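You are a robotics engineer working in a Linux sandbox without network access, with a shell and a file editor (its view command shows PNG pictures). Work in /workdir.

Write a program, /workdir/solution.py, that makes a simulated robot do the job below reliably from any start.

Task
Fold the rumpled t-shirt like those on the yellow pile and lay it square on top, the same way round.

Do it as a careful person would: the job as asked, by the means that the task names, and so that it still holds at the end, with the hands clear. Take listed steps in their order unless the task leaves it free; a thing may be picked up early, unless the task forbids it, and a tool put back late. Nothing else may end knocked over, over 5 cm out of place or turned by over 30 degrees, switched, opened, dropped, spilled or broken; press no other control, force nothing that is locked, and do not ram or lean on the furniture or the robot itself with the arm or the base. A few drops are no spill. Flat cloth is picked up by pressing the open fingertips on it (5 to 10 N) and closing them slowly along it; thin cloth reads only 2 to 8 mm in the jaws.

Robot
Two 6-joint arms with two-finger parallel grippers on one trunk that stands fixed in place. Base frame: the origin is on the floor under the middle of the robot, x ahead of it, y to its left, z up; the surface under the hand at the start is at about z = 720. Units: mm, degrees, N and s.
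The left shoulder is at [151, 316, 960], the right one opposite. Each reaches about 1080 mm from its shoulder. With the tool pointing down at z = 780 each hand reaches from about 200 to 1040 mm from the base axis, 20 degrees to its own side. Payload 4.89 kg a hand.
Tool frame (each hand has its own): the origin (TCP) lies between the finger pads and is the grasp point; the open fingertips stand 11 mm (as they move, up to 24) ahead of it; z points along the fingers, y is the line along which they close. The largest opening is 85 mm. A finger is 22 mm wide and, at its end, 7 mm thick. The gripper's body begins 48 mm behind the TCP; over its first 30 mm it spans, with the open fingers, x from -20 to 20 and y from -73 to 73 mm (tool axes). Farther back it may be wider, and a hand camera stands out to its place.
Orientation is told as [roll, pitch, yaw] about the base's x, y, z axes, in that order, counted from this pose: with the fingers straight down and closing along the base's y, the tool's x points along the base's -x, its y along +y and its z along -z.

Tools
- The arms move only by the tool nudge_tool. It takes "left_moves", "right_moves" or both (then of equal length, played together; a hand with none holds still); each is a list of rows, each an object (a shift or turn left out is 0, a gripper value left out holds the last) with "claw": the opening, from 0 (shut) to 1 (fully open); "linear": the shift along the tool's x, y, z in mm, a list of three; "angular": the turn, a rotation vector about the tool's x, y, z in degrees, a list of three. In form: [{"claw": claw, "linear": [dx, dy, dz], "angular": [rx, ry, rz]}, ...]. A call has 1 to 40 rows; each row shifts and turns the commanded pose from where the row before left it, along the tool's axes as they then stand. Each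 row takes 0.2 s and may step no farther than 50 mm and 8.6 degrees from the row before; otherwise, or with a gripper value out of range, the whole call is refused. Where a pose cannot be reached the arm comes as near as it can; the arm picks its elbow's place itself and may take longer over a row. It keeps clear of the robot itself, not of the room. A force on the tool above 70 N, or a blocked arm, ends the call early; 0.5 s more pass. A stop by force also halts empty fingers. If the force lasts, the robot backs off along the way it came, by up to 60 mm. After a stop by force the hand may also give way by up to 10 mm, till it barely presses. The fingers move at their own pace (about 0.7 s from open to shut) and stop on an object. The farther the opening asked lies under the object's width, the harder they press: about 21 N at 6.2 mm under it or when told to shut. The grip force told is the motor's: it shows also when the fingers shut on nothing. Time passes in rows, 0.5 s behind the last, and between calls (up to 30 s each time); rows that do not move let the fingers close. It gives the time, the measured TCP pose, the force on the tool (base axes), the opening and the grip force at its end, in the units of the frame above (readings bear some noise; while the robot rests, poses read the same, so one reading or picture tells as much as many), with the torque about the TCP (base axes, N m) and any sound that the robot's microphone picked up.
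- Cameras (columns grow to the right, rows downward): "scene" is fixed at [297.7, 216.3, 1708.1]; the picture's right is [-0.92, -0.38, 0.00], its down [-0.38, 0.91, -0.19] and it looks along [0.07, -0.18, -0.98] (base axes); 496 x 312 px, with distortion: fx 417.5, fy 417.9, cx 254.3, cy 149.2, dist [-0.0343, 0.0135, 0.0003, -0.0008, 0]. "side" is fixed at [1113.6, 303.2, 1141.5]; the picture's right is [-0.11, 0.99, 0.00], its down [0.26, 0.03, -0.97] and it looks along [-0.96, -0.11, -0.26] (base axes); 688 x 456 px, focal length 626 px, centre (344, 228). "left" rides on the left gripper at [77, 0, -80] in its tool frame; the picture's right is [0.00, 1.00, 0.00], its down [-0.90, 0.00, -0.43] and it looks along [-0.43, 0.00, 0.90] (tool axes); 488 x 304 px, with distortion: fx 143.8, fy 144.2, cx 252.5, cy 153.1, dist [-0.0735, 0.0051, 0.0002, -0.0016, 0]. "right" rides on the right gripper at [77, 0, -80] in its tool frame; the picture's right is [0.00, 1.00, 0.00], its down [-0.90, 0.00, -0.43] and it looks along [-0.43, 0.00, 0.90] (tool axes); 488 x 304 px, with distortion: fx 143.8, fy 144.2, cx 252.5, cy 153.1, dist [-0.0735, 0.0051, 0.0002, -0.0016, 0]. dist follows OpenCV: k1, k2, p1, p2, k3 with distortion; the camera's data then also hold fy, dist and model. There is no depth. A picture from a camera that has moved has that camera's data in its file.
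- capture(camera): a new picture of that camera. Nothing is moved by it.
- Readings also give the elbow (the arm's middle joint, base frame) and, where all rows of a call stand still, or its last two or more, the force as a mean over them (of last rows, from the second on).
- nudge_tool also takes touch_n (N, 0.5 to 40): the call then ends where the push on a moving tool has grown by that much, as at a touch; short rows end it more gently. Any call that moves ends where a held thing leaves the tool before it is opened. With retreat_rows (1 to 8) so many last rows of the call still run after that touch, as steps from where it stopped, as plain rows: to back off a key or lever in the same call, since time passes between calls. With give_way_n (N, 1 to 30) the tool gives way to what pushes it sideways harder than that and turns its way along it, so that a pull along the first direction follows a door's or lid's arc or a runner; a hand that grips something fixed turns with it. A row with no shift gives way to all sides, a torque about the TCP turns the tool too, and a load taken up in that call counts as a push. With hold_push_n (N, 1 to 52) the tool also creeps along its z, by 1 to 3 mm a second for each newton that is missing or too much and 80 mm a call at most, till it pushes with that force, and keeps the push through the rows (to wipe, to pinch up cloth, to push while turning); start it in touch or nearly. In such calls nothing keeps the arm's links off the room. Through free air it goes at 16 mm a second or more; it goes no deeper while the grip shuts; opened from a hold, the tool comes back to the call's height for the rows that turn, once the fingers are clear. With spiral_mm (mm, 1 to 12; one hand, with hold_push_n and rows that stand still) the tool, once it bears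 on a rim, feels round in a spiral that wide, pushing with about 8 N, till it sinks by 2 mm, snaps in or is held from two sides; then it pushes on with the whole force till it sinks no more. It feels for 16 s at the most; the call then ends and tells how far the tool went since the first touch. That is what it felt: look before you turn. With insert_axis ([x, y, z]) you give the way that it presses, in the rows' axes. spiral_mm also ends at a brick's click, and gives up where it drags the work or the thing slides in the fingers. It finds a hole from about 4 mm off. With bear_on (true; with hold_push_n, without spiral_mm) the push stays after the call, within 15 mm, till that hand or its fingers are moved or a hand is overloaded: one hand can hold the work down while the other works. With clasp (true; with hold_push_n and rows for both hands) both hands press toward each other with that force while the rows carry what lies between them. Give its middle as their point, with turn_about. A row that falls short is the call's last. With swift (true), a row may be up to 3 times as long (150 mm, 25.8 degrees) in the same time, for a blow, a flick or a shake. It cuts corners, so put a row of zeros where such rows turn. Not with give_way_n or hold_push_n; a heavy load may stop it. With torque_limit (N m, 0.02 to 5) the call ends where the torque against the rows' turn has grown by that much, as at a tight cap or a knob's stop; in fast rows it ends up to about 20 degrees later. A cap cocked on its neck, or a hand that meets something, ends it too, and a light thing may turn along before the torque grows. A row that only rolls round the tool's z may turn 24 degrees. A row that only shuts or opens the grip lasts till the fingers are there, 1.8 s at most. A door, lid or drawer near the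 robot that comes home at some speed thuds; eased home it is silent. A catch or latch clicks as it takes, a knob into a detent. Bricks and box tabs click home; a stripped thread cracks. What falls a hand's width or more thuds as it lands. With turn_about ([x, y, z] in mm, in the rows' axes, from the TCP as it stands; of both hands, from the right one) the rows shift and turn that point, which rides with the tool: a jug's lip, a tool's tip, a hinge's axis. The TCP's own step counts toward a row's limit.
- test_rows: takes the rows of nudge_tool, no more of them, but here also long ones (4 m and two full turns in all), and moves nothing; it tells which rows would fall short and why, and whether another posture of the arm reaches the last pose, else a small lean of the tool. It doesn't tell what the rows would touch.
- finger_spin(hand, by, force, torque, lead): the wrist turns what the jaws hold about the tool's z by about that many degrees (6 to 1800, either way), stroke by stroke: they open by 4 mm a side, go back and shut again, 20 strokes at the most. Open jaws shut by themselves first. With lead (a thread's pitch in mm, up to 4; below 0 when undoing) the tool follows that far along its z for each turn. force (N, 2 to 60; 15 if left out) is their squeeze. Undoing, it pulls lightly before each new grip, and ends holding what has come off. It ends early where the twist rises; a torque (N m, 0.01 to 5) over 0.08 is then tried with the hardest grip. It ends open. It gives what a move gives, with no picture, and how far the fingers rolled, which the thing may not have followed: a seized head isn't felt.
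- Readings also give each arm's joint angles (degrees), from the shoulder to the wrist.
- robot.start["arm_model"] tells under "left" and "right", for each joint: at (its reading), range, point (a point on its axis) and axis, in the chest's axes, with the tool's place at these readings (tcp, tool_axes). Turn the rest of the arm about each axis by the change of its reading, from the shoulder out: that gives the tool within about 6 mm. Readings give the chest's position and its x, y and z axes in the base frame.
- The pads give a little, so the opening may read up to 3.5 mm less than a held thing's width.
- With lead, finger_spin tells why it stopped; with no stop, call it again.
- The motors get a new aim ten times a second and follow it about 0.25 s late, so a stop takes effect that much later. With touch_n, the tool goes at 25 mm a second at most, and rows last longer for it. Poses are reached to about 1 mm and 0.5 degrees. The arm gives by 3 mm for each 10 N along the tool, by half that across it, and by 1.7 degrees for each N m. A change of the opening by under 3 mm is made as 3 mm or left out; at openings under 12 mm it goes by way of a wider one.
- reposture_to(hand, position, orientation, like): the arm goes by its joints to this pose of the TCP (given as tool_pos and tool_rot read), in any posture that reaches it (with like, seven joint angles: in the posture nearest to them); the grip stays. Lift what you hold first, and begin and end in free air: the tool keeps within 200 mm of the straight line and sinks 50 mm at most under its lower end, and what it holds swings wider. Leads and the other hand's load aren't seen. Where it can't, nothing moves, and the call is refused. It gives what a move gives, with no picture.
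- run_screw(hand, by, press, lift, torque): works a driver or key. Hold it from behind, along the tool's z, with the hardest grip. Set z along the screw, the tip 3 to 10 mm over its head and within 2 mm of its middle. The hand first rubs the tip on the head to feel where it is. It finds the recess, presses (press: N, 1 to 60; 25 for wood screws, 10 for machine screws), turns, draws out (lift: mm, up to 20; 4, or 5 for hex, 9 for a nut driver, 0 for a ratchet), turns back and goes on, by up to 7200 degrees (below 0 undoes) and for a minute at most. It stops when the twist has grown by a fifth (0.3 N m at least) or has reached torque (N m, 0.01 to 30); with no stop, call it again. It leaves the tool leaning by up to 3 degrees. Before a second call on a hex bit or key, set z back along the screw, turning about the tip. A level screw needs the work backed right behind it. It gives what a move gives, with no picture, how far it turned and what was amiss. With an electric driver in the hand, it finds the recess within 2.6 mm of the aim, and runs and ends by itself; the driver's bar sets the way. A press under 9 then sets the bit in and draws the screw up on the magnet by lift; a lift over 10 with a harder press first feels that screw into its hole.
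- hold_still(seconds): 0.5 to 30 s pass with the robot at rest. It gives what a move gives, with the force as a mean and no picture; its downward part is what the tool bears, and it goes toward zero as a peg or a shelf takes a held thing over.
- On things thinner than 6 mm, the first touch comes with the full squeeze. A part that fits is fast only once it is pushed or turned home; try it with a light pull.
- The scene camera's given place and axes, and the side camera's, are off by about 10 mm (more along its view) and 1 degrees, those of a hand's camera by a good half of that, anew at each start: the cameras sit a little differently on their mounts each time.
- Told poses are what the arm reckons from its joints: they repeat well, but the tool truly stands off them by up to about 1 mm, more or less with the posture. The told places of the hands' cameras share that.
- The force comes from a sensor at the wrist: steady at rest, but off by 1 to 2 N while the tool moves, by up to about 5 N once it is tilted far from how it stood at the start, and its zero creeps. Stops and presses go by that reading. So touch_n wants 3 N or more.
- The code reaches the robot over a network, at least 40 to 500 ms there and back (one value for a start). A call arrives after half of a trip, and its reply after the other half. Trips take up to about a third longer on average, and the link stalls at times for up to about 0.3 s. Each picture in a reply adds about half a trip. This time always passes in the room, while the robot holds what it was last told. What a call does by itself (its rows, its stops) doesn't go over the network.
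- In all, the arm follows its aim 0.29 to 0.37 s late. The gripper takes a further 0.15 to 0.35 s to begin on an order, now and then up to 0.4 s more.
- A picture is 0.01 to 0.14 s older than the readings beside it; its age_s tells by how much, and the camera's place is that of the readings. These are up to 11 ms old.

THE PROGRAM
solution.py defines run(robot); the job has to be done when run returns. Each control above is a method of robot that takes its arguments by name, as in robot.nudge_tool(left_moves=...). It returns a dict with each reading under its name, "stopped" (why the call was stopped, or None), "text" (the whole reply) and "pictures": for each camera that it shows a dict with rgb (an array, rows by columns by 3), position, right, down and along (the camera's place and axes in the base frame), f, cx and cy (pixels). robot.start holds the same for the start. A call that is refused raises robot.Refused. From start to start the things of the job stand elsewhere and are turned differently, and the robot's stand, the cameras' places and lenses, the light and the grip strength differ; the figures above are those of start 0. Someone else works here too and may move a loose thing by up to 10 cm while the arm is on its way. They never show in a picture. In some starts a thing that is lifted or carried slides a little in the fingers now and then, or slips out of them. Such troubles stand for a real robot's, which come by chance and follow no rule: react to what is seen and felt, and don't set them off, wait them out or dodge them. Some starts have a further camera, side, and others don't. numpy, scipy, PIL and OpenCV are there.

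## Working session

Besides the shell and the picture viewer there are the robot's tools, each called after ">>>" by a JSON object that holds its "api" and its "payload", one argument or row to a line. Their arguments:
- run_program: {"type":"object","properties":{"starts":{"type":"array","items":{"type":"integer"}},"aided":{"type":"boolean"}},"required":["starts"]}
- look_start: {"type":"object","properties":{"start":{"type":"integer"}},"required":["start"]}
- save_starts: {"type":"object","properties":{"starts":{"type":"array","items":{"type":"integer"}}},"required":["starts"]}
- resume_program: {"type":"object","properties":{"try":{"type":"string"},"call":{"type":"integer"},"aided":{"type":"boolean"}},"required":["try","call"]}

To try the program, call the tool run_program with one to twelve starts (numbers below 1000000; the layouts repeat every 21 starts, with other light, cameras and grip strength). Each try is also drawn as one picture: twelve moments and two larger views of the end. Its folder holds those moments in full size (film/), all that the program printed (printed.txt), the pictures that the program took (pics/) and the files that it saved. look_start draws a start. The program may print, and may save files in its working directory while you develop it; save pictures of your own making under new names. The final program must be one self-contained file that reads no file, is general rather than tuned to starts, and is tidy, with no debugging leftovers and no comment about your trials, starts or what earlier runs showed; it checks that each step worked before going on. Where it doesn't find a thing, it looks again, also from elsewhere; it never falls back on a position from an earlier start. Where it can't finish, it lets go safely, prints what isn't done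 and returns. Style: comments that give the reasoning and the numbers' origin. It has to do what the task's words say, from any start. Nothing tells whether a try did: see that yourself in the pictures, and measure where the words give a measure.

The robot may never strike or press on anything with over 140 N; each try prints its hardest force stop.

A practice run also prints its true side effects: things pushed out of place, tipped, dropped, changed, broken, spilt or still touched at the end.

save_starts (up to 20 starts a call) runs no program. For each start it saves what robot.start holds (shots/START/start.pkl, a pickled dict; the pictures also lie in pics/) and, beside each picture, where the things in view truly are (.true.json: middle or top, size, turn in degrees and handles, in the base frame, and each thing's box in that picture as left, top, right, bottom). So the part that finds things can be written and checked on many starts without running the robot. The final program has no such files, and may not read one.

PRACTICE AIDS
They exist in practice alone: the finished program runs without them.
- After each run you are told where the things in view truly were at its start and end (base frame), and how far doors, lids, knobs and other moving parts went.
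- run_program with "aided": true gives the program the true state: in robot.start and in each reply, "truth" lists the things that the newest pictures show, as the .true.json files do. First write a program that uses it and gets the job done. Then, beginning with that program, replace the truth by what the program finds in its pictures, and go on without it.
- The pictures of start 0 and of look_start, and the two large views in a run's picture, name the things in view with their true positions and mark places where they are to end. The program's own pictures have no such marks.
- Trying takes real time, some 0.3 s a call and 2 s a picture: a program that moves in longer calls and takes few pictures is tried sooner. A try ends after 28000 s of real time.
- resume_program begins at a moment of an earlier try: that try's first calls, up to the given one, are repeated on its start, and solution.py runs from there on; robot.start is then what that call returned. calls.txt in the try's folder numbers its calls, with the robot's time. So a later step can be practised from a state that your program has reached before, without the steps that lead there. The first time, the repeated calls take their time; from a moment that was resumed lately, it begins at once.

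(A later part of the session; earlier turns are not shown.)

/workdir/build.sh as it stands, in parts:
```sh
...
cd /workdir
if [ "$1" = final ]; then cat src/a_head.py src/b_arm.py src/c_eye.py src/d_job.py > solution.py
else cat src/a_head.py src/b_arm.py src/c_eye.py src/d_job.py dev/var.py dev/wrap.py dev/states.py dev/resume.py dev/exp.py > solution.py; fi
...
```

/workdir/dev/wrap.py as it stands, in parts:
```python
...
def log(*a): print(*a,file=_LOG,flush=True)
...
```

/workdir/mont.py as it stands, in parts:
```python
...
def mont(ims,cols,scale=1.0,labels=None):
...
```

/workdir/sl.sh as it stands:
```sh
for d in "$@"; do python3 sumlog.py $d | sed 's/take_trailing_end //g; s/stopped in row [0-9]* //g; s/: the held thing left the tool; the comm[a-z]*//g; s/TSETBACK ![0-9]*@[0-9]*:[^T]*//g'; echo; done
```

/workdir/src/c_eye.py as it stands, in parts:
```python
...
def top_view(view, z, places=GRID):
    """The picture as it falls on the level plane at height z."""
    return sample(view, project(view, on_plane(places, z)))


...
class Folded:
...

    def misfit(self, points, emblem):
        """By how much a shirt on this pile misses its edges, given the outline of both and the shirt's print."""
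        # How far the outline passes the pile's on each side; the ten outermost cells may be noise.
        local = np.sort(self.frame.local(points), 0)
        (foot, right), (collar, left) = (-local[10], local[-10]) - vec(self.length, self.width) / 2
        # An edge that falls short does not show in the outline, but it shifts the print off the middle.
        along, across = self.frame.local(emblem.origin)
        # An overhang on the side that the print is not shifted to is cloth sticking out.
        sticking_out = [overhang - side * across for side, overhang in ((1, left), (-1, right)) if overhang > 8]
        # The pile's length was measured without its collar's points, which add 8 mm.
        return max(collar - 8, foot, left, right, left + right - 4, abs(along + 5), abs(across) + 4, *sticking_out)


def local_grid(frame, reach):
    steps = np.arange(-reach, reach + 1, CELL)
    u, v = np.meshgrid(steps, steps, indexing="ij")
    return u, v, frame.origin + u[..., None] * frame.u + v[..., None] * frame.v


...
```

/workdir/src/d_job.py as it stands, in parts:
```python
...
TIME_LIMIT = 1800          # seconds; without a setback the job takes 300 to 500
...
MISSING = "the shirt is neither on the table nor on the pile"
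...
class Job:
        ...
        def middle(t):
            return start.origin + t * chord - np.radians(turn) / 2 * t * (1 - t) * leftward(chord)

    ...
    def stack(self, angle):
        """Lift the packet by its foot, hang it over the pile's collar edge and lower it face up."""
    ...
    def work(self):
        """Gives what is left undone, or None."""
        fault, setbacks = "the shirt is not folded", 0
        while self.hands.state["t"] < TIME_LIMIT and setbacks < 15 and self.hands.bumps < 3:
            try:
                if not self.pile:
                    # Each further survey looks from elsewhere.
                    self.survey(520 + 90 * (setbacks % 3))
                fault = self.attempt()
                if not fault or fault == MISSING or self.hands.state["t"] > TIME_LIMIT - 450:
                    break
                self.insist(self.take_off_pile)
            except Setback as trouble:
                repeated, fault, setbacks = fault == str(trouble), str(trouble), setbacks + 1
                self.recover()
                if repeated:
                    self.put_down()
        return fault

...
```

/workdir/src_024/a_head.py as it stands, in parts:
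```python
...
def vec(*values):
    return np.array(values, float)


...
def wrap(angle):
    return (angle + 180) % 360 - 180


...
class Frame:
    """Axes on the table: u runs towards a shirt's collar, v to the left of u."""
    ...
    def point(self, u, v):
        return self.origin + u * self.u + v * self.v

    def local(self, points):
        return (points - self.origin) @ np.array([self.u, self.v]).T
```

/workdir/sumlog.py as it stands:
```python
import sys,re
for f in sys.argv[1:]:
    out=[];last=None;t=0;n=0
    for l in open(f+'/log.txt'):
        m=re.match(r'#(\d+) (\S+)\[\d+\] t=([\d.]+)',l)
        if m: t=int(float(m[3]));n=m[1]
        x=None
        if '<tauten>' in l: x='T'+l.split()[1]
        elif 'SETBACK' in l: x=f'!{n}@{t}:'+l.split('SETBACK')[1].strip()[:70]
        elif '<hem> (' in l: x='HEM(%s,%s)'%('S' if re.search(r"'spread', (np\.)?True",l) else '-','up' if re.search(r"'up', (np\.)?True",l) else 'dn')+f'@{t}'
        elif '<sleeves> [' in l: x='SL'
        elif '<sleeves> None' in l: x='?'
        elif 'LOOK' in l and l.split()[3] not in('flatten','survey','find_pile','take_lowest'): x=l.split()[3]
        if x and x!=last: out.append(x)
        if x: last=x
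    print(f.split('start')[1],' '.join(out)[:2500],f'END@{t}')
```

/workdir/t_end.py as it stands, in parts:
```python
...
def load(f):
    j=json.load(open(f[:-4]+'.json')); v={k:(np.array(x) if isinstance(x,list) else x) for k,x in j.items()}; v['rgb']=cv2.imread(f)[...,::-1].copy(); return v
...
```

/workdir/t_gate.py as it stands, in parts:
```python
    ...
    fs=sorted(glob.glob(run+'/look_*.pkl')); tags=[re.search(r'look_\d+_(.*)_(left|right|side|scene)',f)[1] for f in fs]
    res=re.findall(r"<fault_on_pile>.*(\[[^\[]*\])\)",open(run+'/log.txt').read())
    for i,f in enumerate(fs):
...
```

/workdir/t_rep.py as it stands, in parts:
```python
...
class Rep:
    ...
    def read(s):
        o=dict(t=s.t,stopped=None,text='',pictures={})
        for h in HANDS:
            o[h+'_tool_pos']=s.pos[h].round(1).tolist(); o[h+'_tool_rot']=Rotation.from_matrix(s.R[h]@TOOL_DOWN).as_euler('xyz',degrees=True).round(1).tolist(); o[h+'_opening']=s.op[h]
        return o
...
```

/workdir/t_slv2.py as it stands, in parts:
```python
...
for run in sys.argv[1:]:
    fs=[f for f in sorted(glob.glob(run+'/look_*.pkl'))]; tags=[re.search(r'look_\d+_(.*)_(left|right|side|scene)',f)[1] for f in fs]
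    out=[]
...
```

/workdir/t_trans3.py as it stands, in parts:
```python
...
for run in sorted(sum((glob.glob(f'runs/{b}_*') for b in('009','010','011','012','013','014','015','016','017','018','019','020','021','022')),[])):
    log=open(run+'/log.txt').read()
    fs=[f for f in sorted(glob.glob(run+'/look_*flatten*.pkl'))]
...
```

```bash
cd /workdir && cat > t_far.py <<'EOF'
import sys,glob,pickle,cv2,numpy as np
exec(''.join(open('/workdir/src/'+f).read() for f in('a_head.py','b_arm.py','c_eye.py','d_job.py')))
from mont import mont
ims=[];labs=[]
for run in sys.argv[2:]:
    fs=sorted(glob.glob(run+'/look_*fault_on_pile*.pkl'))
    for f in fs[1::2][:1]:
        d=pickle.load(open(f,'rb')); v=d['p']; o,a,L,W,top=d['pile']; fr=Frame(o,a)
        U,V=np.meshgrid(np.arange(170,-170,-0.85),np.arange(170,-170,-0.85),indexing='ij')
        im=top_view(v,top+22,o+U[...,None]*fr.u+V[...,None]*fr.v).clip(0,255).astype(np.uint8)[...,::-1].copy()
        px=lambda u,v:(int((170-v)/.85),int((170-u)/.85))
        cv2.rectangle(im,px(L/2,W/2),px(-L/2,-W/2),(255,0,0),1)
        cv2.circle(im,px(*fr.local(v['position'][:2])),4,(0,0,255),-1)
        t=[t for t in d['truth'] if t['name']=='tour t-shirt'][0]
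        for c in t['own_corners']+[t['neck']]: cv2.circle(im,px(*fr.local(np.array(c[:2]))),3,(255,0,255),-1)
        cv2.circle(im,px(*fr.local(np.array(t['centre'][:2]))),3,(255,255,255),-1)
        print(run,'centre',np.round(fr.local(np.array(t['centre'][:2]))),'neck',np.round(fr.local(np.array(t['neck'][:2]))),'hem',[np.round(fr.local(np.array(c[:2]))) for c in t['own_corners'][:2]],'pile',[np.round(fr.local(np.array(x['centre'][:2]))) for x in d['truth'] if x['name'].startswith('folded')])
        ims.append(im); labs.append(run[9:])
cv2.imwrite(sys.argv[1],mont(ims,4,1.0,labs))
EOF
python3 t_far.py tmp/far.png runs/028_*
```

```text
runs/028_start277 centre [-5. -3.] neck [120. -15.] hem [array([95., 66.]), array([124., -55.])] pile [array([3., 4.]), array([-2.,  5.]), array([ 5., -2.])]
runs/028_start281 centre [-1. -4.] neck [122. -17.] hem [array([105.,  53.]), array([113., -86.])] pile [array([4., 1.]), array([-0.,  3.]), array([ 6., -4.])]
runs/028_start298 centre [-9. -2.] neck [109. -14.] hem [array([104.,  80.]), array([116., -68.])] pile [array([0., 3.]), array([-4.,  4.]), array([ 3., -3.])]
runs/028_start302 centre [-0. -8.] neck [129. -29.] hem [array([101.,  45.]), array([103., -83.])] pile [array([4., 1.]), array([-0.,  3.]), array([ 6., -4.])]
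runs/028_start319 centre [-5. -7.] neck [125. -28.] hem [array([102.,  47.]), array([107., -61.])] pile [array([4., 4.]), array([1., 5.]), array([ 7., -2.])]
runs/028_start323 centre [ 6. -9.] neck [126. -49.] hem [array([110.,  93.]), array([122., -71.])] pile [array([3., 3.]), array([-1.,  4.]), array([ 5., -2.])]
runs/028_start340 centre [ 0. -3.] neck [125. -17.] hem [array([99., 97.]), array([121., -65.])] pile [array([1., 2.]), array([-2.,  3.]), array([ 3., -4.])]
runs/028_start344 centre [-3. -3.] neck [121.   0.] hem [array([108.,  58.]), array([104., -68.])] pile [array([4., 3.]), array([-0.,  5.]), array([ 6., -2.])]
runs/028_start365 centre [-0. -3.] neck [123.   5.] hem [array([106.,  55.]), array([104., -87.])] pile [array([1., 2.]), array([2., 8.]), array([8., 1.])]
runs/028_start382 centre [-12.  -2.] neck [110.  -3.] hem [array([86., 60.]), array([113., -92.])] pile [array([0., 4.]), array([-3.,  4.]), array([ 3., -2.])]
runs/028_start386 centre [-7. -3.] neck [125.  -3.] hem [array([97., 45.]), array([ 85., -65.])] pile [array([3., 3.]), array([-2.,  4.]), array([ 5., -3.])]
```

View /workdir/tmp/far.png

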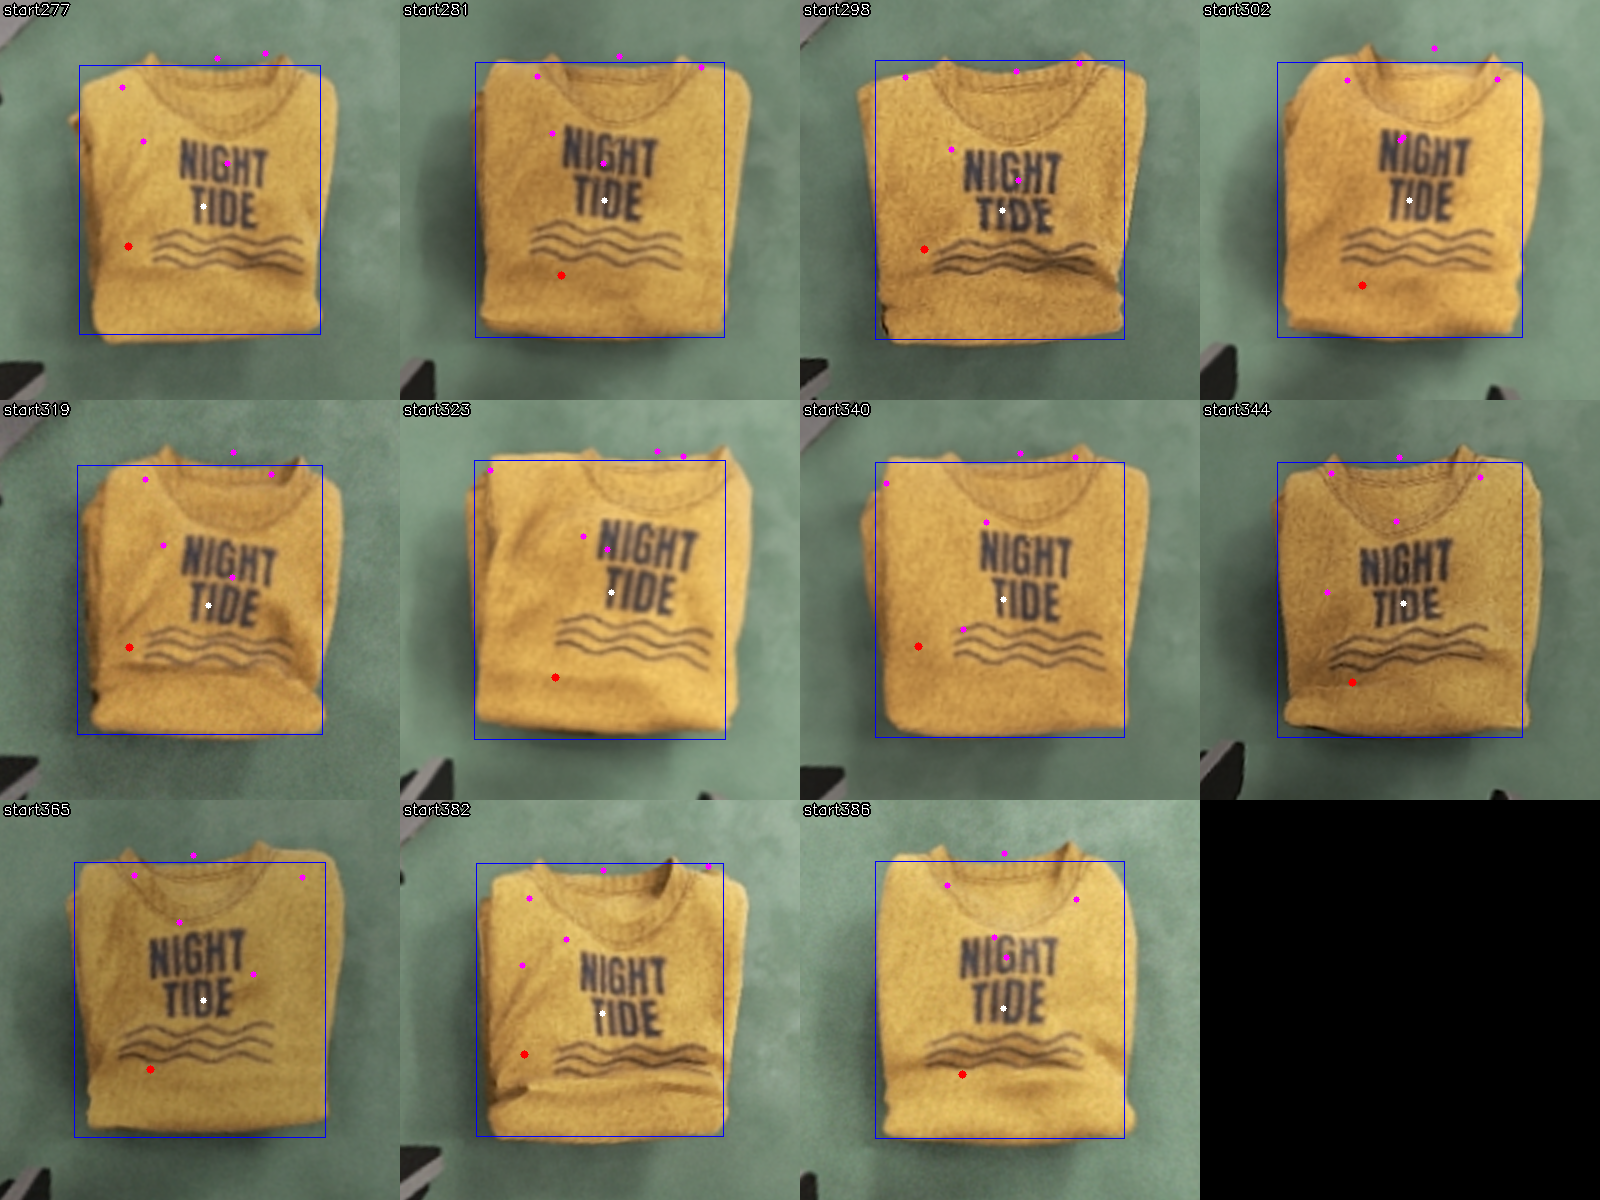

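```bash
cd /workdir && cat > t_acr.py <<'EOF'
import sys,glob,pickle,re,numpy as np
exec(''.join(open('/workdir/src/'+f).read() for f in('a_head.py','b_arm.py','c_eye.py','d_job.py')))
rows=[]
for run in sys.argv[1:]:
    try: L=open(run+'/log.txt').read().split('\n')
    except: continue
    fs=sorted(glob.glob(run+'/look_*fault_on_pile*.pkl'))
    for f in fs[1::2]:
        d=pickle.load(open(f,'rb')); o,a,Ln,W,top=d['pile']; fr=Frame(o,a); n=int(f.split('look_')[1][:3])
        i=[k for k,l in enumerate(L) if l.startswith(f'#{n} ')][0]
        fl=[l for l in L[i:i+4] if '<fault_on_pile>' in l]
        if not fl: continue
        seen=eval(fl[0][fl[0].rindex('['):-1])
        if len(seen)<10: continue
        bi=[k for k in range(i) if '<box>' in L[k]][-1]; b=L[bi].split(); po=vec(*eval(b[1])); pa=float(b[2]); pw=float(b[4])
        lk=[L[k] for k in range(bi) if 'LOOK' in L[k]][-1]; neck0=vec(*eval(lk.split()[4])[4][:2])
        t=[t for t in d['truth'] if t['name']=='tour t-shirt']
        if not t: continue
        t=t[0]
        n0=-Frame(po,pa).local(neck0)[1]; n1=fr.local(np.array(t['neck'][:2]))[1]; c=fr.local(np.array(t['centre'][:2]))
        turn=wrap(a-pa-180)
        rows.append((turn,run[5:],*np.round(o),round(a),round(n0),round(n1),round(c[1]),round(seen[4]),seen[5],round(seen[8]),round(seen[9]),pw-round(W)))
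print('turn run x y ang neck0 neck1 centre across angle left right dw')
for r in sorted(rows): print(round(r[0]),*[x if isinstance(x,str) else int(x) for x in r[1:]])
EOF
python3 t_acr.py runs/02[0-3]_* runs/028_*
```

```text
turn run x y ang neck0 neck1 centre across angle left right dw
-36 022_start173 522 -383 -32 11 -1 3 0 0 5 4 -12
-32 023_start236 524 -384 -32 -10 -31 -4 -17 -6 0 19 -6
-26 023_start238 455 -363 -32 9 16 -5 9 4 -1 4 -7
-22 022_start182 525 -330 -23 -4 15 3 7 6 11 0 -8
-19 021_start112 454 -363 -32 -7 -6 1 -10 2 -5 -4 -19
-14 023_start249 409 -294 -12 3 -2 0 -1 2 9 6 -7
-14 021_start118 498 -320 -26 -15 -7 -2 -19 2 -4 11 -9
-10 023_start248 384 -358 -4 6 16 3 6 6 9 -6 -15
-10 022_start177 497 -396 -18 10 3 3 6 2 12 8 -6
-8 022_start184 343 -425 -5 11 11 -1 16 0 0 5 -18
-7 023_start247 342 -425 -5 6 8 -3 4 4 1 1 -17
-4 021_start106 482 -341 -2 -1 10 3 -5 8 4 -1 -11
-3 021_start106 482 -341 -2 8 10 3 4 4 12 1 -8
-2 021_start115 416 -289 -1 -4 -12 2 -8 -4 9 5 -12
1 023_start250 440 -378 7 7 20 0 12 0 10 0 -9
3 023_start241 416 -288 -1 7 -20 -6 -8 -2 4 11 -18
6 021_start115 415 -289 -1 -5 14 5 0 6 19 4 -2
7 023_start251 562 -372 9 -8 -1 -3 -8 2 -4 -1 -12
10 023_start234 446 -402 18 4 -11 0 -4 2 10 9 -12
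12 022_start171 446 -401 17 9 17 -2 8 8 8 0 -8
14 022_start168 369 -325 14 14 20 5 15 6 9 -2 -15
15 021_start107 480 -315 8 -14 -10 -3 -15 0 10 9 -8
16 021_start111 464 -298 -3 -7 -11 -4 -21 0 -3 12 -5
18 023_start243 438 -314 -4 -5 -7 -1 -6 4 7 -7 -16
20 022_start171 447 -401 17 -5 6 0 2 10 4 -1 -15
23 021_start111 467 -307 1 -25 -31 -3 -30 -6 7 9 -12
38 028_start344 798 -37 48 5 0 -3 -2 0 3 17 -8
41 021_start151 800 93 44 8 -3 -2 -6 6 26 16 -8
41 028_start365 799 -39 46 10 5 -3 4 2 6 17 -13
42 022_start172 810 59 46 2 -3 1 1 4 5 13 -9
42 028_start386 801 -37 47 -2 -3 -3 -2 -2 -1 10 -9
42 022_start176 793 -37 48 -4 -3 -2 -6 2 13 12 -6
42 028_start340 793 110 46 5 8 -2 -3 8 12 10 -16
43 022_start197 802 -38 47 13 24 0 17 6 5 9 -17
43 022_start197 802 -38 47 13 24 0 17 6 6 9 -17
43 023_start235 827 93 46 -18 -16 -9 -18 2 -1 18 -4
43 021_start113 795 -32 48 3 14 4 -7 2 19 7 -6
43 028_start340 789 71 45 -4 -17 -3 -20 4 10 22 -11
44 022_start218 797 -35 47 1 9 2 10 2 15 8 -11
45 028_start298 794 71 45 -13 -14 -2 -8 6 13 19 -11
45 028_start323 776 -31 47 -9 -49 -9 -31 -6 7 20 1
46 023_start239 805 -38 47 2 -22 -4 -3 -4 15 22 -10
47 021_start134 802 -35 48 24 32 -2 12 6 12 16 2
47 028_start281 791 -32 48 -5 -17 -4 -4 -4 3 21 -7
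48 028_start277 812 60 46 -11 -15 -3 -20 0 2 14 -10
49 028_start382 808 63 46 -5 -3 -2 -21 4 -4 19 -13
49 028_start302 792 -35 47 -16 -29 -8 -14 -6 -5 17 -4
49 021_start109 824 85 45 -6 5 -2 -3 2 21 26 11
50 022_start193 815 59 46 9 24 4 11 4 3 4 -13
50 028_start319 796 66 46 -10 -28 -7 -18 -2 -5 17 -10
```

```bash
cd /workdir && bash sl.sh runs/028_* | cut -c1-1500; for s in 361; do grep -E "<hem>|<open>|SETBACK|<place>|<tauten>" runs/028_start$s/log.txt | cut -c1-170 | awk '!seen[$0 NR]++' | grep -v "<stretch_out>\|<flatten>\|<take>" | head -120; done
```

```text
277 T431 T545 SL T475 HEM(-,up)@156 T347 HEM(S,dn)@186 T353 HEM(S,up)@212 T348 HEM(S,dn)@246 fold_side fold_in_half look_at_packet check_pile look_at_packet fault_on_pile pile_outline attempt pile_outline T458 T564 SL T482 HEM(-,up)@577 T351 HEM(-,up)@605 T404 HEM(-,up)@644 T345 HEM(S,dn)@674 T345 HEM(S,up)@710 T353 HEM(S,dn)@738 T562 SL T439 T496 T562 SL T525 HEM(-,dn)@932 T353 !304@959:the shirt is not spread out END@966

281 T441 T458 T486 T535 T341 HEM(S,up)@206 T354 HEM(S,dn)@237 fold_side fold_in_half look_at_packet check_pile look_at_packet fault_on_pile pile_outline END@401

298 T440 T533 T331 HEM(-,up)@134 T428 T553 ? T466 T487 T493 T542 SL T564 SL T524 HEM(-,dn)@430 T349 HEM(S,up)@462 T346 HEM(S,dn)@490 fold_side fold_in_half look_at_packet check_pile !202@578:(right hand) check_pile look_at_packet fault_on_pile pile_outline END@655

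302 T505 T564 SL T525 HEM(-,up)@166 T338 HEM(S,up)@202 T351 HEM(S,dn)@240 fold_side fold_in_half look_at_packet check_pile look_at_packet fault_on_pile pile_outline END@424

319 T415 T532 SL T513 HEM(-,up)@141 T347 HEM(S,dn)@173 T350 HEM(S,up)@202 !77@218:(left hand) T551 T327 HEM(-,up)@305 T551 HEM(-,dn)@350 T351 HEM(S,up)@382 T346 HEM(S,dn)@416 fold_side fold_in_half look_at_packet check_pile look_at_packet fault_on_pile pile_outline END@597

323 T459 T450 T456 T452 T481 T565 SL T525 HEM(-,dn)@317 T347 HEM(S,up)@355 T352 HEM(S,dn)@385 fold_side fold_in_half look_at_packet check_pile look_at_packet fault_on_pile pile_outline END@562

340 T436 T545 SL T470 HEM(-,up)@155 T344 HEM(S,dn)@183 T340 HEM(S,up)@215 T350 HEM(S,dn)@244 fold_side fold_in_half look_at_packet check_pile look_at_packet fault_on_pile pile_outline attempt pile_outline T318 T474 T477 T497 T545 ? T540 HEM(-,dn)@698 T337 HEM(S,up)@728 T340 HEM(S,dn)@760 fold_side fold_in_half look_at_packet check_pile !270@862:(right hand) check_pile look_at_packet fault_on_pile pile_outline !291@935:(right hand) pile_outline END@961

344 T476 T525 T565 SL T501 HEM(-,up)@192 T346 HEM(S,up)@223 T353 HEM(S,dn)@254 fold_side fold_in_half look_at_packet check_pile look_at_packet fault_on_pile pile_outline END@427

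361 T503 T506 T542 SL T510 T476 T507 T433 T484 T549 !123@366:out of reach T330 T322 T478 T522 T532 T326 T521 T533 T323 HEM(-,dn)@705 T476 T475 T535 ? T556 T328 HEM(-,up)@909 T389 HEM(-,up)@940 T341 !310@963:the shirt is not spread out END@970

365 T504 T556 SL T523 HEM(-,up)@155 T352 HEM(S,up)@191 T352 HEM(S,dn)@225 fold_side fold_in_half look_at_packet check_pile look_at_packet fault_on_pile pile_outline END@405

382 T451 T562 SL T476 HEM(-,up)@151 T348 HEM(S,dn)@181 T352 HEM(S,up)@214 T352 HEM(S,dn)@248 fold_side fold_in_half look_at_packet check_pile look_at_packet fault_on_pile pile_outline attempt pile_outline !160@513:(right hand) T563 !176@566:out of reach T345 T392 T462 T541 T303 T485 HEM(-,up)@805 T343 HEM(-,up)@837 T452 HEM(-,up)@875 T349 HEM(S,dn)@915 T344 HEM(-,up)@954 !291@964:the shirt is not spread out END@971

386 T450 T452 T547 SL T502 T300 T399 T463 T502 T499 T528 SL T434 HEM(-,up)@412 T343 HEM(-,dn)@439 T424 HEM(-,up)@472 T346 HEM(S,up)@497 T335 HEM(S,dn)@529 fold_side fold_in_half look_at_packet check_pile look_at_packet fault_on_pile pile_outline END@692

  <hem> None
  <open> [] 28708 False False
  <place> ('[715,-70]', 0)
  <place> ('[540,-305]', -90)
  <tauten> 503
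  <place> ('[540,205]', 90)
  <tauten> 506
  <place> ('[540,-305]', -90)
  <tauten> 542
  <hem> None
  <open> ['ends'] 82432 False False
  <place> ('[625,-204]', -85)
  <place> ('[725,-70]', 0)
  <tauten> 510
  <hem> None
  <open> ['ends', 'sleeves'] 119552 False False
  <place> ('[715,-70]', 0)
  <place> ('[540,-305]', -90)
  <tauten> 476
  <place> ('[540,205]', 90)
  <tauten> 507
  <place> ('[540,-305]', -90)
  <tauten> 433
  <place> ('[540,205]', 90)
  <tauten> 484
  <place> ('[540,-305]', -90)
  <tauten> 549
  <hem> None
  <open> ['ends'] 79160 False False
  <place> ('[581,147]', 95)
  <place> ('[372,-70]', 180)
  <place> ('[808,-70]', 0)
  <move> SETBACK out of reach
  <tauten> 330
  <hem> None
  <open> ['ends', 'hem'] 115596 False False
  <place> ('[715,-70]', 0)
  <place> ('[540,-305]', -90)
  <tauten> 322
  <place> ('[540,205]', 90)
  <tauten> 478
  <place> ('[540,-305]', -90)
  <tauten> 522
  <place> ('[540,205]', 90)
  <tauten> 532
  <hem> None
  <open> ['ends'] 91212 False False
  <place> ('[581,147]', 95)
  <place> ('[581,-277]', -95)
  <tauten> 326
  <hem> None
  <open> ['ends', 'hem'] 123680 False False
  <place> ('[715,-70]', 0)
  <place> ('[540,-305]', -90)
  <tauten> 521
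  <place> ('[540,205]', 90)
  <tauten> 533
  <hem> None
  <open> ['ends'] 101944 False False
  <place> ('[581,147]', 95)
  <place> ('[372,-70]', 180)
  <place> ('[808,-70]', 0)
  <tauten> 323
  <hem> ('[833,-84]', np.float64(-175.2), 'spread', False, 'up', False, 'ink', np.float64(12.0), 'area', 135884.0)
  <open> ['ends', 'hem'] 135884 True False
  <place> ('[715,-70]', 0)
  <place> ('[540,205]', 90)
  <tauten> 476
  <place> ('[540,-305]', -90)
  <tauten> 475
  <place> ('[540,205]', 90)
  <tauten> 535
  <hem> None
  <open> ['ends'] 96464 False False
  <place> ('[715,-70]', 0)
  <place> ('[540,205]', 90)
  <tauten> 556
  <hem> None
  <open> ['ends'] 104716 False False
  <place> ('[581,147]', 95)
  <place> ('[372,-70]', 180)
  <place> ('[808,-70]', 0)
  <tauten> 328
  <hem> ('[825,-76]', np.float64(180.3), 'spread', False, 'up', True, 'ink', np.float64(3828.0), 'area', 158752.0)
  <open> ['ends', 'hem'] 158752 True False
  <place> ('[742,-70]', 0)
  <tauten> 389
  <hem> ('[366,-66]', np.float64(-1.3), 'spread', False, 'up', np.True_, 'ink', np.float64(16.0), 'area', 151540.0)
  <open> ['ends', 'hem', 'sleeves'] 151540 True False
  <place> ('[581,147]', 95)
  <tauten> 341
```

```bash
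cd /workdir && cat > t_looks.py <<'EOF'
import sys,glob,pickle,cv2,numpy as np
exec(''.join(open('/workdir/src/'+f).read() for f in('a_head.py','b_arm.py','c_eye.py','d_job.py')))
from mont import mont
ims=[];labs=[]
for arg in sys.argv[2:]:
    run,_,lo=arg.partition(':'); lo=int(lo or 0)
    fs=[f for f in sorted(glob.glob(f'runs/{run}/look_*flatten*.pkl')) if int(f.split('look_')[1][:3])>=lo]
    ns=[int(f.split('look_')[1][:3]) for f in fs]
    for f,n in zip(fs,ns):
        if n+2 in ns: continue
        d=pickle.load(open(f,'rb')); v=d['p']
        X,Y=np.meshgrid(np.arange(960,250,-2.25),np.arange(290,-430,-2.25),indexing='ij')
        im=top_view(v,722,np.stack([X,Y],-1)).clip(0,255).astype(np.uint8)[...,::-1].copy()
        t=[t for t in d['truth'] if t['name']=='tour t-shirt']
        if t:
          for c,col in zip(t[0]['own_corners']+[t[0]['neck']],[(255,0,0)]*2+[(0,0,255)]*2+[(255,255,255)]): cv2.circle(im,(int((290-c[1])/2.25),int((960-c[0])/2.25)),3,col,-1)
        ims.append(im); labs.append(f'{run[9:]} #{n}')
cv2.imwrite(sys.argv[1],mont(ims,6,1.0,labs))
EOF
python3 t_looks.py tmp/l.png 028_start361 028_start382:150 028_start277:150; grep -E "SETBACK|!!" runs/028_*/log.txt | grep -v "<stretch_out>\|<flatten>\|<take>\|<tauten>\|<pinch>" | cut -c9-260
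```

```text
_start298/log.txt:  <move> SETBACK stopped in row 3 (right hand): the held thing left the tool; the commanded pose is now the measured one
_start319/log.txt:  <move> SETBACK stopped in row 4 (left hand): the held thing left the tool; the commanded pose is now the measured one
_start340/log.txt:  <move> SETBACK stopped in row 3 (right hand): the held thing left the tool; the commanded pose is now the measured one
_start340/log.txt:  <move> SETBACK stopped in row 3 (right hand): the held thing left the tool; the commanded pose is now the measured one
_start361/log.txt:    !! ['right hand out of reach, approached as far as the arm can: row 37 (row 37: the arm would meet the other arm; short by 30.0 mm and 3.0 degrees)']
_start361/log.txt:  <move> SETBACK out of reach
_start382/log.txt:  <move> SETBACK stopped in row 2 (right hand): the held thing left the tool; the commanded pose is now the measured one
_start382/log.txt:    !! ['right hand out of reach, approached as far as the arm can: row 37 (row 37: the arm would meet the other arm; short by 32.0 mm and 3.0 degrees)']
_start382/log.txt:  <move> SETBACK out of reach
```

View /workdir/tmp/l.png

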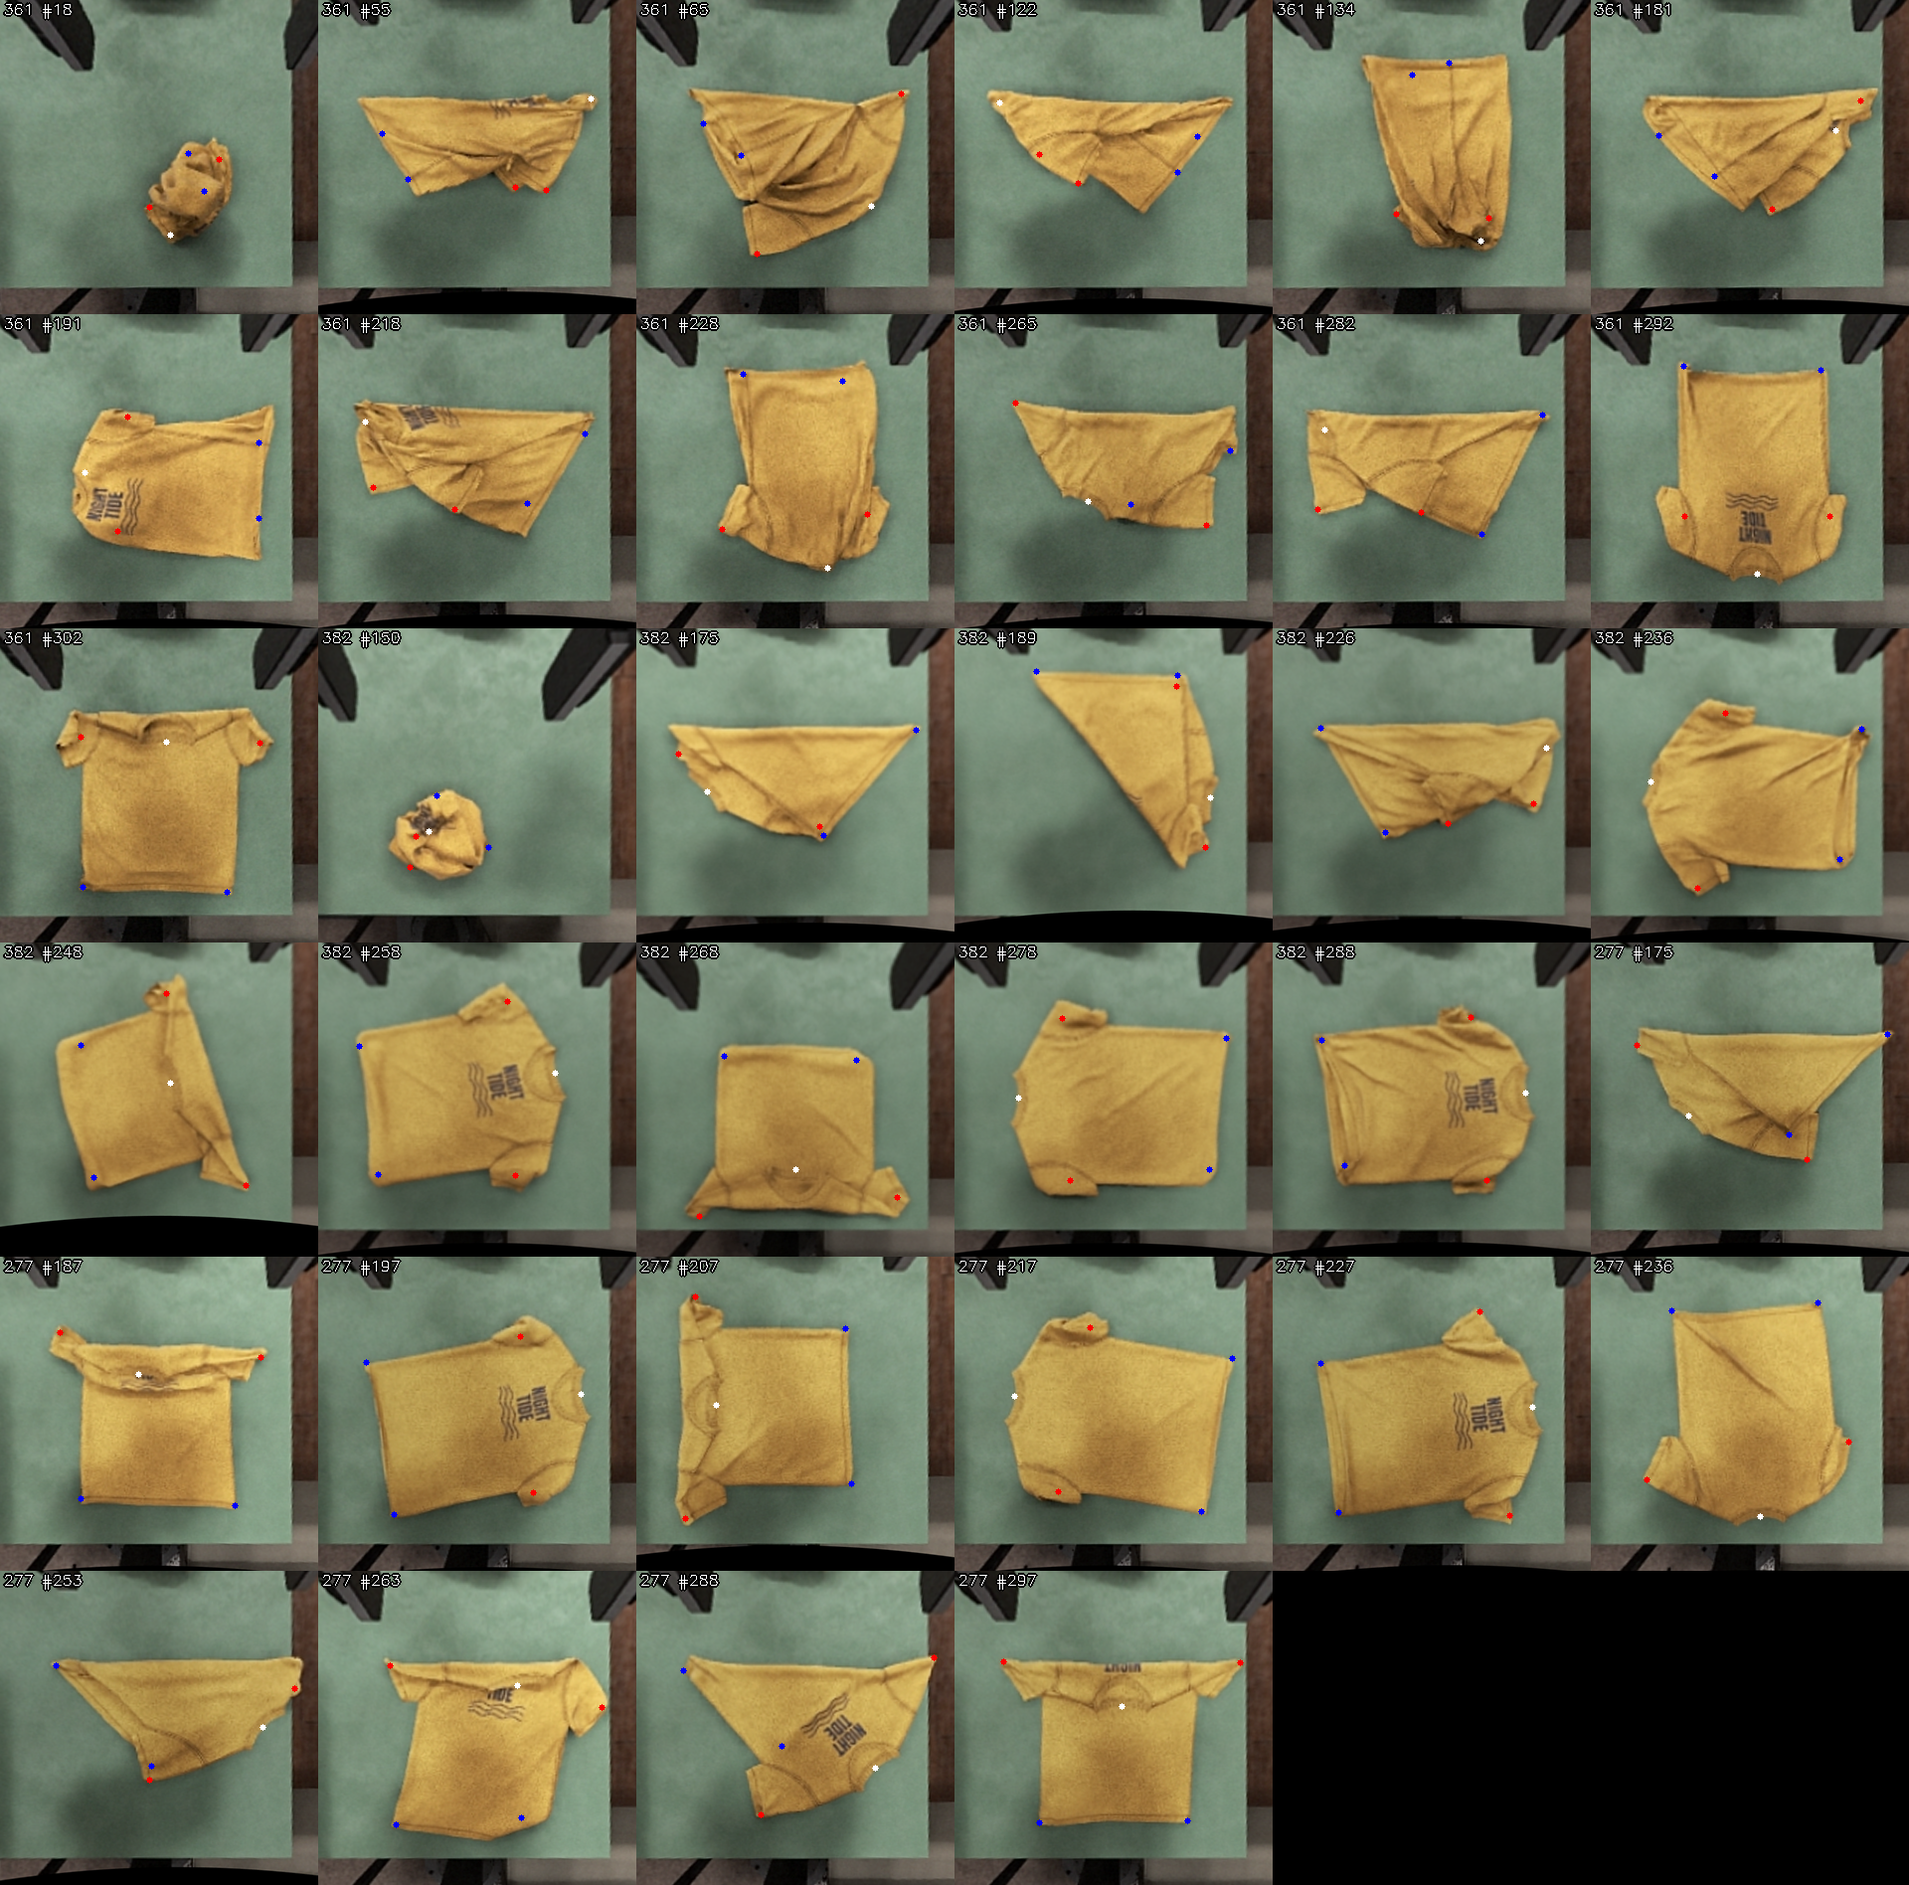

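```bash
cd /workdir && python3 - <<'EOF'
p='src/c_eye.py'; s=open(p).read()
old=s[s.index('    def misfit('):s.index('def local_grid(')]
new='''    def misfit(self, points, emblem):
        """By how much a shirt on this pile misses its place, given the outline of both and the shirt's print."""
        # How far the outline passes the pile's on each side; the ten outermost cells may be noise.
        local = np.sort(self.frame.local(points), 0)
        (foot, right), (collar, left) = (-local[10], local[-10]) - vec(self.length, self.width) / 2
        # An edge that falls short does not show in the outline, but it shifts the print off the middle.
        along, across = self.frame.local(emblem.origin)
        # The print points at the neck. Some 5 mm of the neck's offset are the whole shirt's.
        neck = abs(self.frame.local(emblem.point(self.length / 2, 0))[1]) - 5
        # Up to 12 mm may be the pile's lower shirts. More, on the side away from the print, is cloth sticking out.
        sticking_out = [overhang - side * across for side, overhang in ((1, left), (-1, right)) if overhang > 12]
        # The pile was measured by the middles of its edges: its collar's points add 8 mm, its shoulders 5 mm a side.
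        return max(collar - 8, foot, left, right, left + right - 10, abs(along + 5), abs(across), neck, *sticking_out)


'''
s=s.replace(old,new); open(p,'w').write(s)
p='src/d_job.py'; s=open(p).read()
s=s.replace('''                if not fault or fault == MISSING or self.hands.state["t"] > TIME_LIMIT - 450:''','''                # Starting over is worth it only with time left for a few setbacks.
                if not fault or fault == MISSING or self.hands.state["t"] > TIME_LIMIT - 550:''')
open(p,'w').write(s)
EOF
cat > /tmp/r.py <<'EOF'
import glob,re,numpy as np
for f in sorted(glob.glob('runs/02[0-8]_*/log.txt')):
    for l in open(f):
        if '<fault_on_pile>' in l:
            s=eval(l[l.rindex('['):].strip()[:-1])
            if len(s)<10: continue
            h,ag,m,along,across,ang,collar,foot,left,right=s
            old=max(collar-8,foot,left,right,left+right-4,abs(along+5),abs(across)+4,*[o-sd*across for sd,o in((1,left),(-1,right)) if o>8])
            terms=dict(collar=collar-8,foot=foot,left=left,right=right,width=left+right-10,along=abs(along+5),across=abs(across),neck=abs(across+116*np.sin(np.radians(ang)))-5,stick=max([0]+[o-sd*across for sd,o in((1,left),(-1,right)) if o>12]))
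            k=max(terms,key=terms.get)
            if old>23 or terms[k]>21: print(f[5:17],'old',round(old,1),'new',k,round(terms[k],1),s)
EOF
python3 /tmp/r.py; grep -B4 -A6 "row 37" runs/028_start361/log.txt | cut -c1-250
```

```text
021_start106 old 27.4 new along 27.4 [38.0, 0.88, 0.73, 22.4, 4.18, 4.0, 16.63, 2.03, 11.71, 1.29]
021_start107 old 31.9 new along 31.9 [34.0, 0.93, 0.73, 26.92, -15.22, 0.0, 17.17, -2.91, 10.41, 8.76]
021_start109 old 43.0 new width 37.0 [30.0, 0.88, 0.67, 26.56, -2.81, 2.0, 23.18, -5.95, 21.13, 25.89]
021_start111 old 27.8 new along 27.8 [32.0, 0.95, 0.79, 22.84, -21.48, 0.0, 10.24, 1.6, -3.29, 11.74]
021_start111 old 34.1 new neck 37.3 [32.0, 0.95, 0.78, 17.72, -30.15, -6.0, 8.82, 5.47, 7.24, 8.91]
021_start113 old 26.1 new stick 26.1 [32.0, 0.83, 0.71, 1.37, -6.72, 2.0, 2.48, 13.8, 19.39, 6.94]
021_start115 old 28.4 new along 28.4 [34.0, 0.93, 0.79, 23.37, 0.17, 6.0, 9.56, -2.43, 18.75, 4.48]
021_start115 old 29.7 new along 29.7 [32.0, 0.96, 0.77, 24.71, -7.89, -4.0, 13.15, 2.35, 8.51, 4.81]
021_start118 old 23.1 new along 20.9 [32.0, 0.92, 0.71, 15.91, -19.07, 2.0, 13.67, 7.84, -4.13, 10.65]
021_start134 old 28.1 new stick 28.1 [30.0, 0.87, 0.75, 16.84, 11.66, 6.0, 12.26, 2.3, 11.69, 16.45]
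021_start151 old 38.3 new width 32.3 [36.0, 0.93, 0.75, 16.63, -6.15, 6.0, 22.62, 1.32, 25.98, 16.33]
022_start168 old 19.1 new neck 22.2 [34.0, 0.92, 0.73, -9.63, 15.08, 6.0, 9.77, 6.86, 8.67, -2.03]
022_start171 old 26.4 new along 26.4 [36.0, 0.89, 0.74, -31.38, 7.71, 8.0, -6.17, 22.28, 8.29, 0.36]
022_start197 old 26.6 new neck 24.6 [32.0, 0.91, 0.79, -5.86, 17.48, 6.0, 18.5, -2.76, 5.35, 9.15]
022_start197 old 26.3 new neck 24.6 [32.0, 0.9, 0.79, -5.86, 17.48, 6.0, 19.43, -2.79, 5.81, 8.83]
023_start236 old 20.8 new neck 23.9 [30.0, 0.84, 0.73, 6.28, -16.75, -6.0, 14.57, -7.22, 0.41, 19.45]
023_start239 old 32.5 new width 26.5 [34.0, 0.86, 0.76, 9.84, -2.69, -4.0, 9.23, -4.58, 14.77, 21.77]
023_start247 old 22.3 new foot 22.3 [36.0, 0.94, 0.79, -22.36, 4.45, 4.0, 0.66, 22.32, 1.32, 1.07]
028_start277 old 24.0 new across 20.0 [24.0, 0.93, 0.74, -10.0, -20.0, 0.0, 8.15, 6.18, 2.4, 13.87]
028_start281 old 21.1 new right 21.1 [28.0, 0.83, 0.76, -2.27, -3.85, -4.0, 4.24, 0.85, 3.39, 21.06]
028_start298 old 28.5 new width 22.5 [42.0, 0.87, 0.68, -19.26, -8.06, 6.0, 4.72, 3.92, 13.16, 19.35]
028_start323 old 34.7 new neck 37.8 [28.0, 0.8, 0.77, 4.82, -30.67, -6.0, 10.87, -3.29, 7.01, 20.4]
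028_start340 old 30.6 new width 22.0 [34.0, 0.94, 0.77, -4.59, -20.37, 4.0, 13.43, -0.24, 10.21, 21.81]
028_start382 old 25.4 new across 21.4 [26.0, 0.88, 0.7, -18.56, -21.35, 4.0, 2.86, 5.01, -3.66, 19.43]
  <place> ('[808,-70]', 0)
  <assign> (29, {'left': ('[724,-318,724]', -40, '[808,108,724]'), 'right': ('[500,-132,724]', -40, '[808,-248,724]')})
  <assign> (29, {'left': ('[724,-318,724]', -40, '[808,108,724]'), 'right': ('[500,-132,724]', -40, '[808,-248,724]')})
#123 pinch.travel.move[37] t=366.6 w=2370  l:[718,-312,844][-3,-20,-39] o42.5 F[-2,1,0] r:[491,-157,866][0,0,-37] o41.6 F[0,-1,0]
    !! ['right hand out of reach, approached as far as the arm can: row 37 (row 37: the arm would meet the other arm; short by 30.0 mm and 3.0 degrees)']
  <move> SETBACK out of reach
#124 travel.back_off.move[2] t=367.8 w=2371  l:[742,-270,894][-2,-20,-39] o42.5 F[-2,1,-1] r:[441,-158,916][0,0,-37] o41.6 F[0,-1,0]
#125 travel.travel.move[3] t=370.0 w=2374  l:[719,-311,847][-3,-20,-39] o42.5 F[-1,1,0] r:[499,-131,848][0,0,-39] o41.6 F[0,0,0]
#126 take.pinch.move[3] t=371.4 w=2378  l:[719,-312,748][-3,-18,-39] o42.9 F[-2,1,4] r:[500,-132,748][0,0,-39] o41.6 F[0,0,1]
#127 relay.take.pinch[8] t=379.7 w=2459  l:[720,-313,749][-2,-18,-39] o2.9 F[0,1,6] r:[501,-132,746][0,0,-39] o6.8 F[1,1,7]
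#128 lay_by_hem.relay.move[24] t=385.3 w=2493  l:[304,73,1220][0,0,90] o2.4 F[0,0,0] r:[306,-210,1224][1,0,90] o3.3 F[0,0,0]
```

```bash
cd /workdir && cat > t_back.py <<'EOF'
import sys,glob,pickle,cv2,numpy as np
exec(''.join(open('/workdir/src/'+f).read() for f in('a_head.py','b_arm.py','c_eye.py','d_job.py')))
from mont import mont
ims=[];labs=[]
for run in sys.argv[2:]:
    f=sorted(glob.glob(run+'/look_*.pkl'))[-1]
    if 'pile_outline' not in f: continue
    d=pickle.load(open(f,'rb')); v=d['p']; o,a,L,W,top=d['pile']
    P=[x for x in d['truth'] if x['name'].startswith('folded')]; t=[t for t in d['truth'] if t['name']=='tour t-shirt'][0]
    P.sort(key=lambda x:x['centre'][2]); fr=Frame(P[-1]['centre'][:2],P[-1]['yaw']+90)
    U,V=np.meshgrid(np.arange(170,-170,-0.85),np.arange(170,-170,-0.85),indexing='ij')
    im=top_view(v,top+22,fr.origin+U[...,None]*fr.u+V[...,None]*fr.v).clip(0,255).astype(np.uint8)[...,::-1].copy()
    px=lambda u,v:(int((170-v)/.85),int((170-u)/.85))
    cv2.rectangle(im,px(L/2,W/2),px(-L/2,-W/2),(255,0,0),1)
    d0=pickle.load(open(sorted(glob.glob(run+'/look_*find_pile*.pkl'))[-1],'rb')); P0=sorted([x for x in d0['truth'] if x['name'].startswith('folded')],key=lambda x:x['centre'][2])
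    print(run,'centre',np.round(fr.local(np.array(t['centre'][:2]))),'neck',np.round(fr.local(np.array(t['neck'][:2]))),'moved',[(round(np.linalg.norm(np.subtract(x['centre'],y['centre']))),x['yaw']-y['yaw']) for x,y in zip(P,P0)])
    ims.append(im); labs.append(run[9:])
cv2.imwrite(sys.argv[1],mont(ims,5,0.9,labs))
EOF
python3 t_back.py tmp/back.png runs/028_*
```

```text
runs/028_start281 centre [-4. -6.] neck [119. -19.] moved [(26, -8.0), (24, -9.0), (22, -8.0)]Traceback (most recent call last):
  File "/workdir/t_back.py", line 10, in <module>
    P.sort(key=lambda x:x['centre'][2]); fr=Frame(P[-1]['centre'][:2],P[-1]['yaw']+90)
                                                  ~^^^^
IndexError: list index out of range
```

View /workdir/tmp/back.png

```text
The path /workdir/tmp/back.png does not exist. Please provide a valid path.
```

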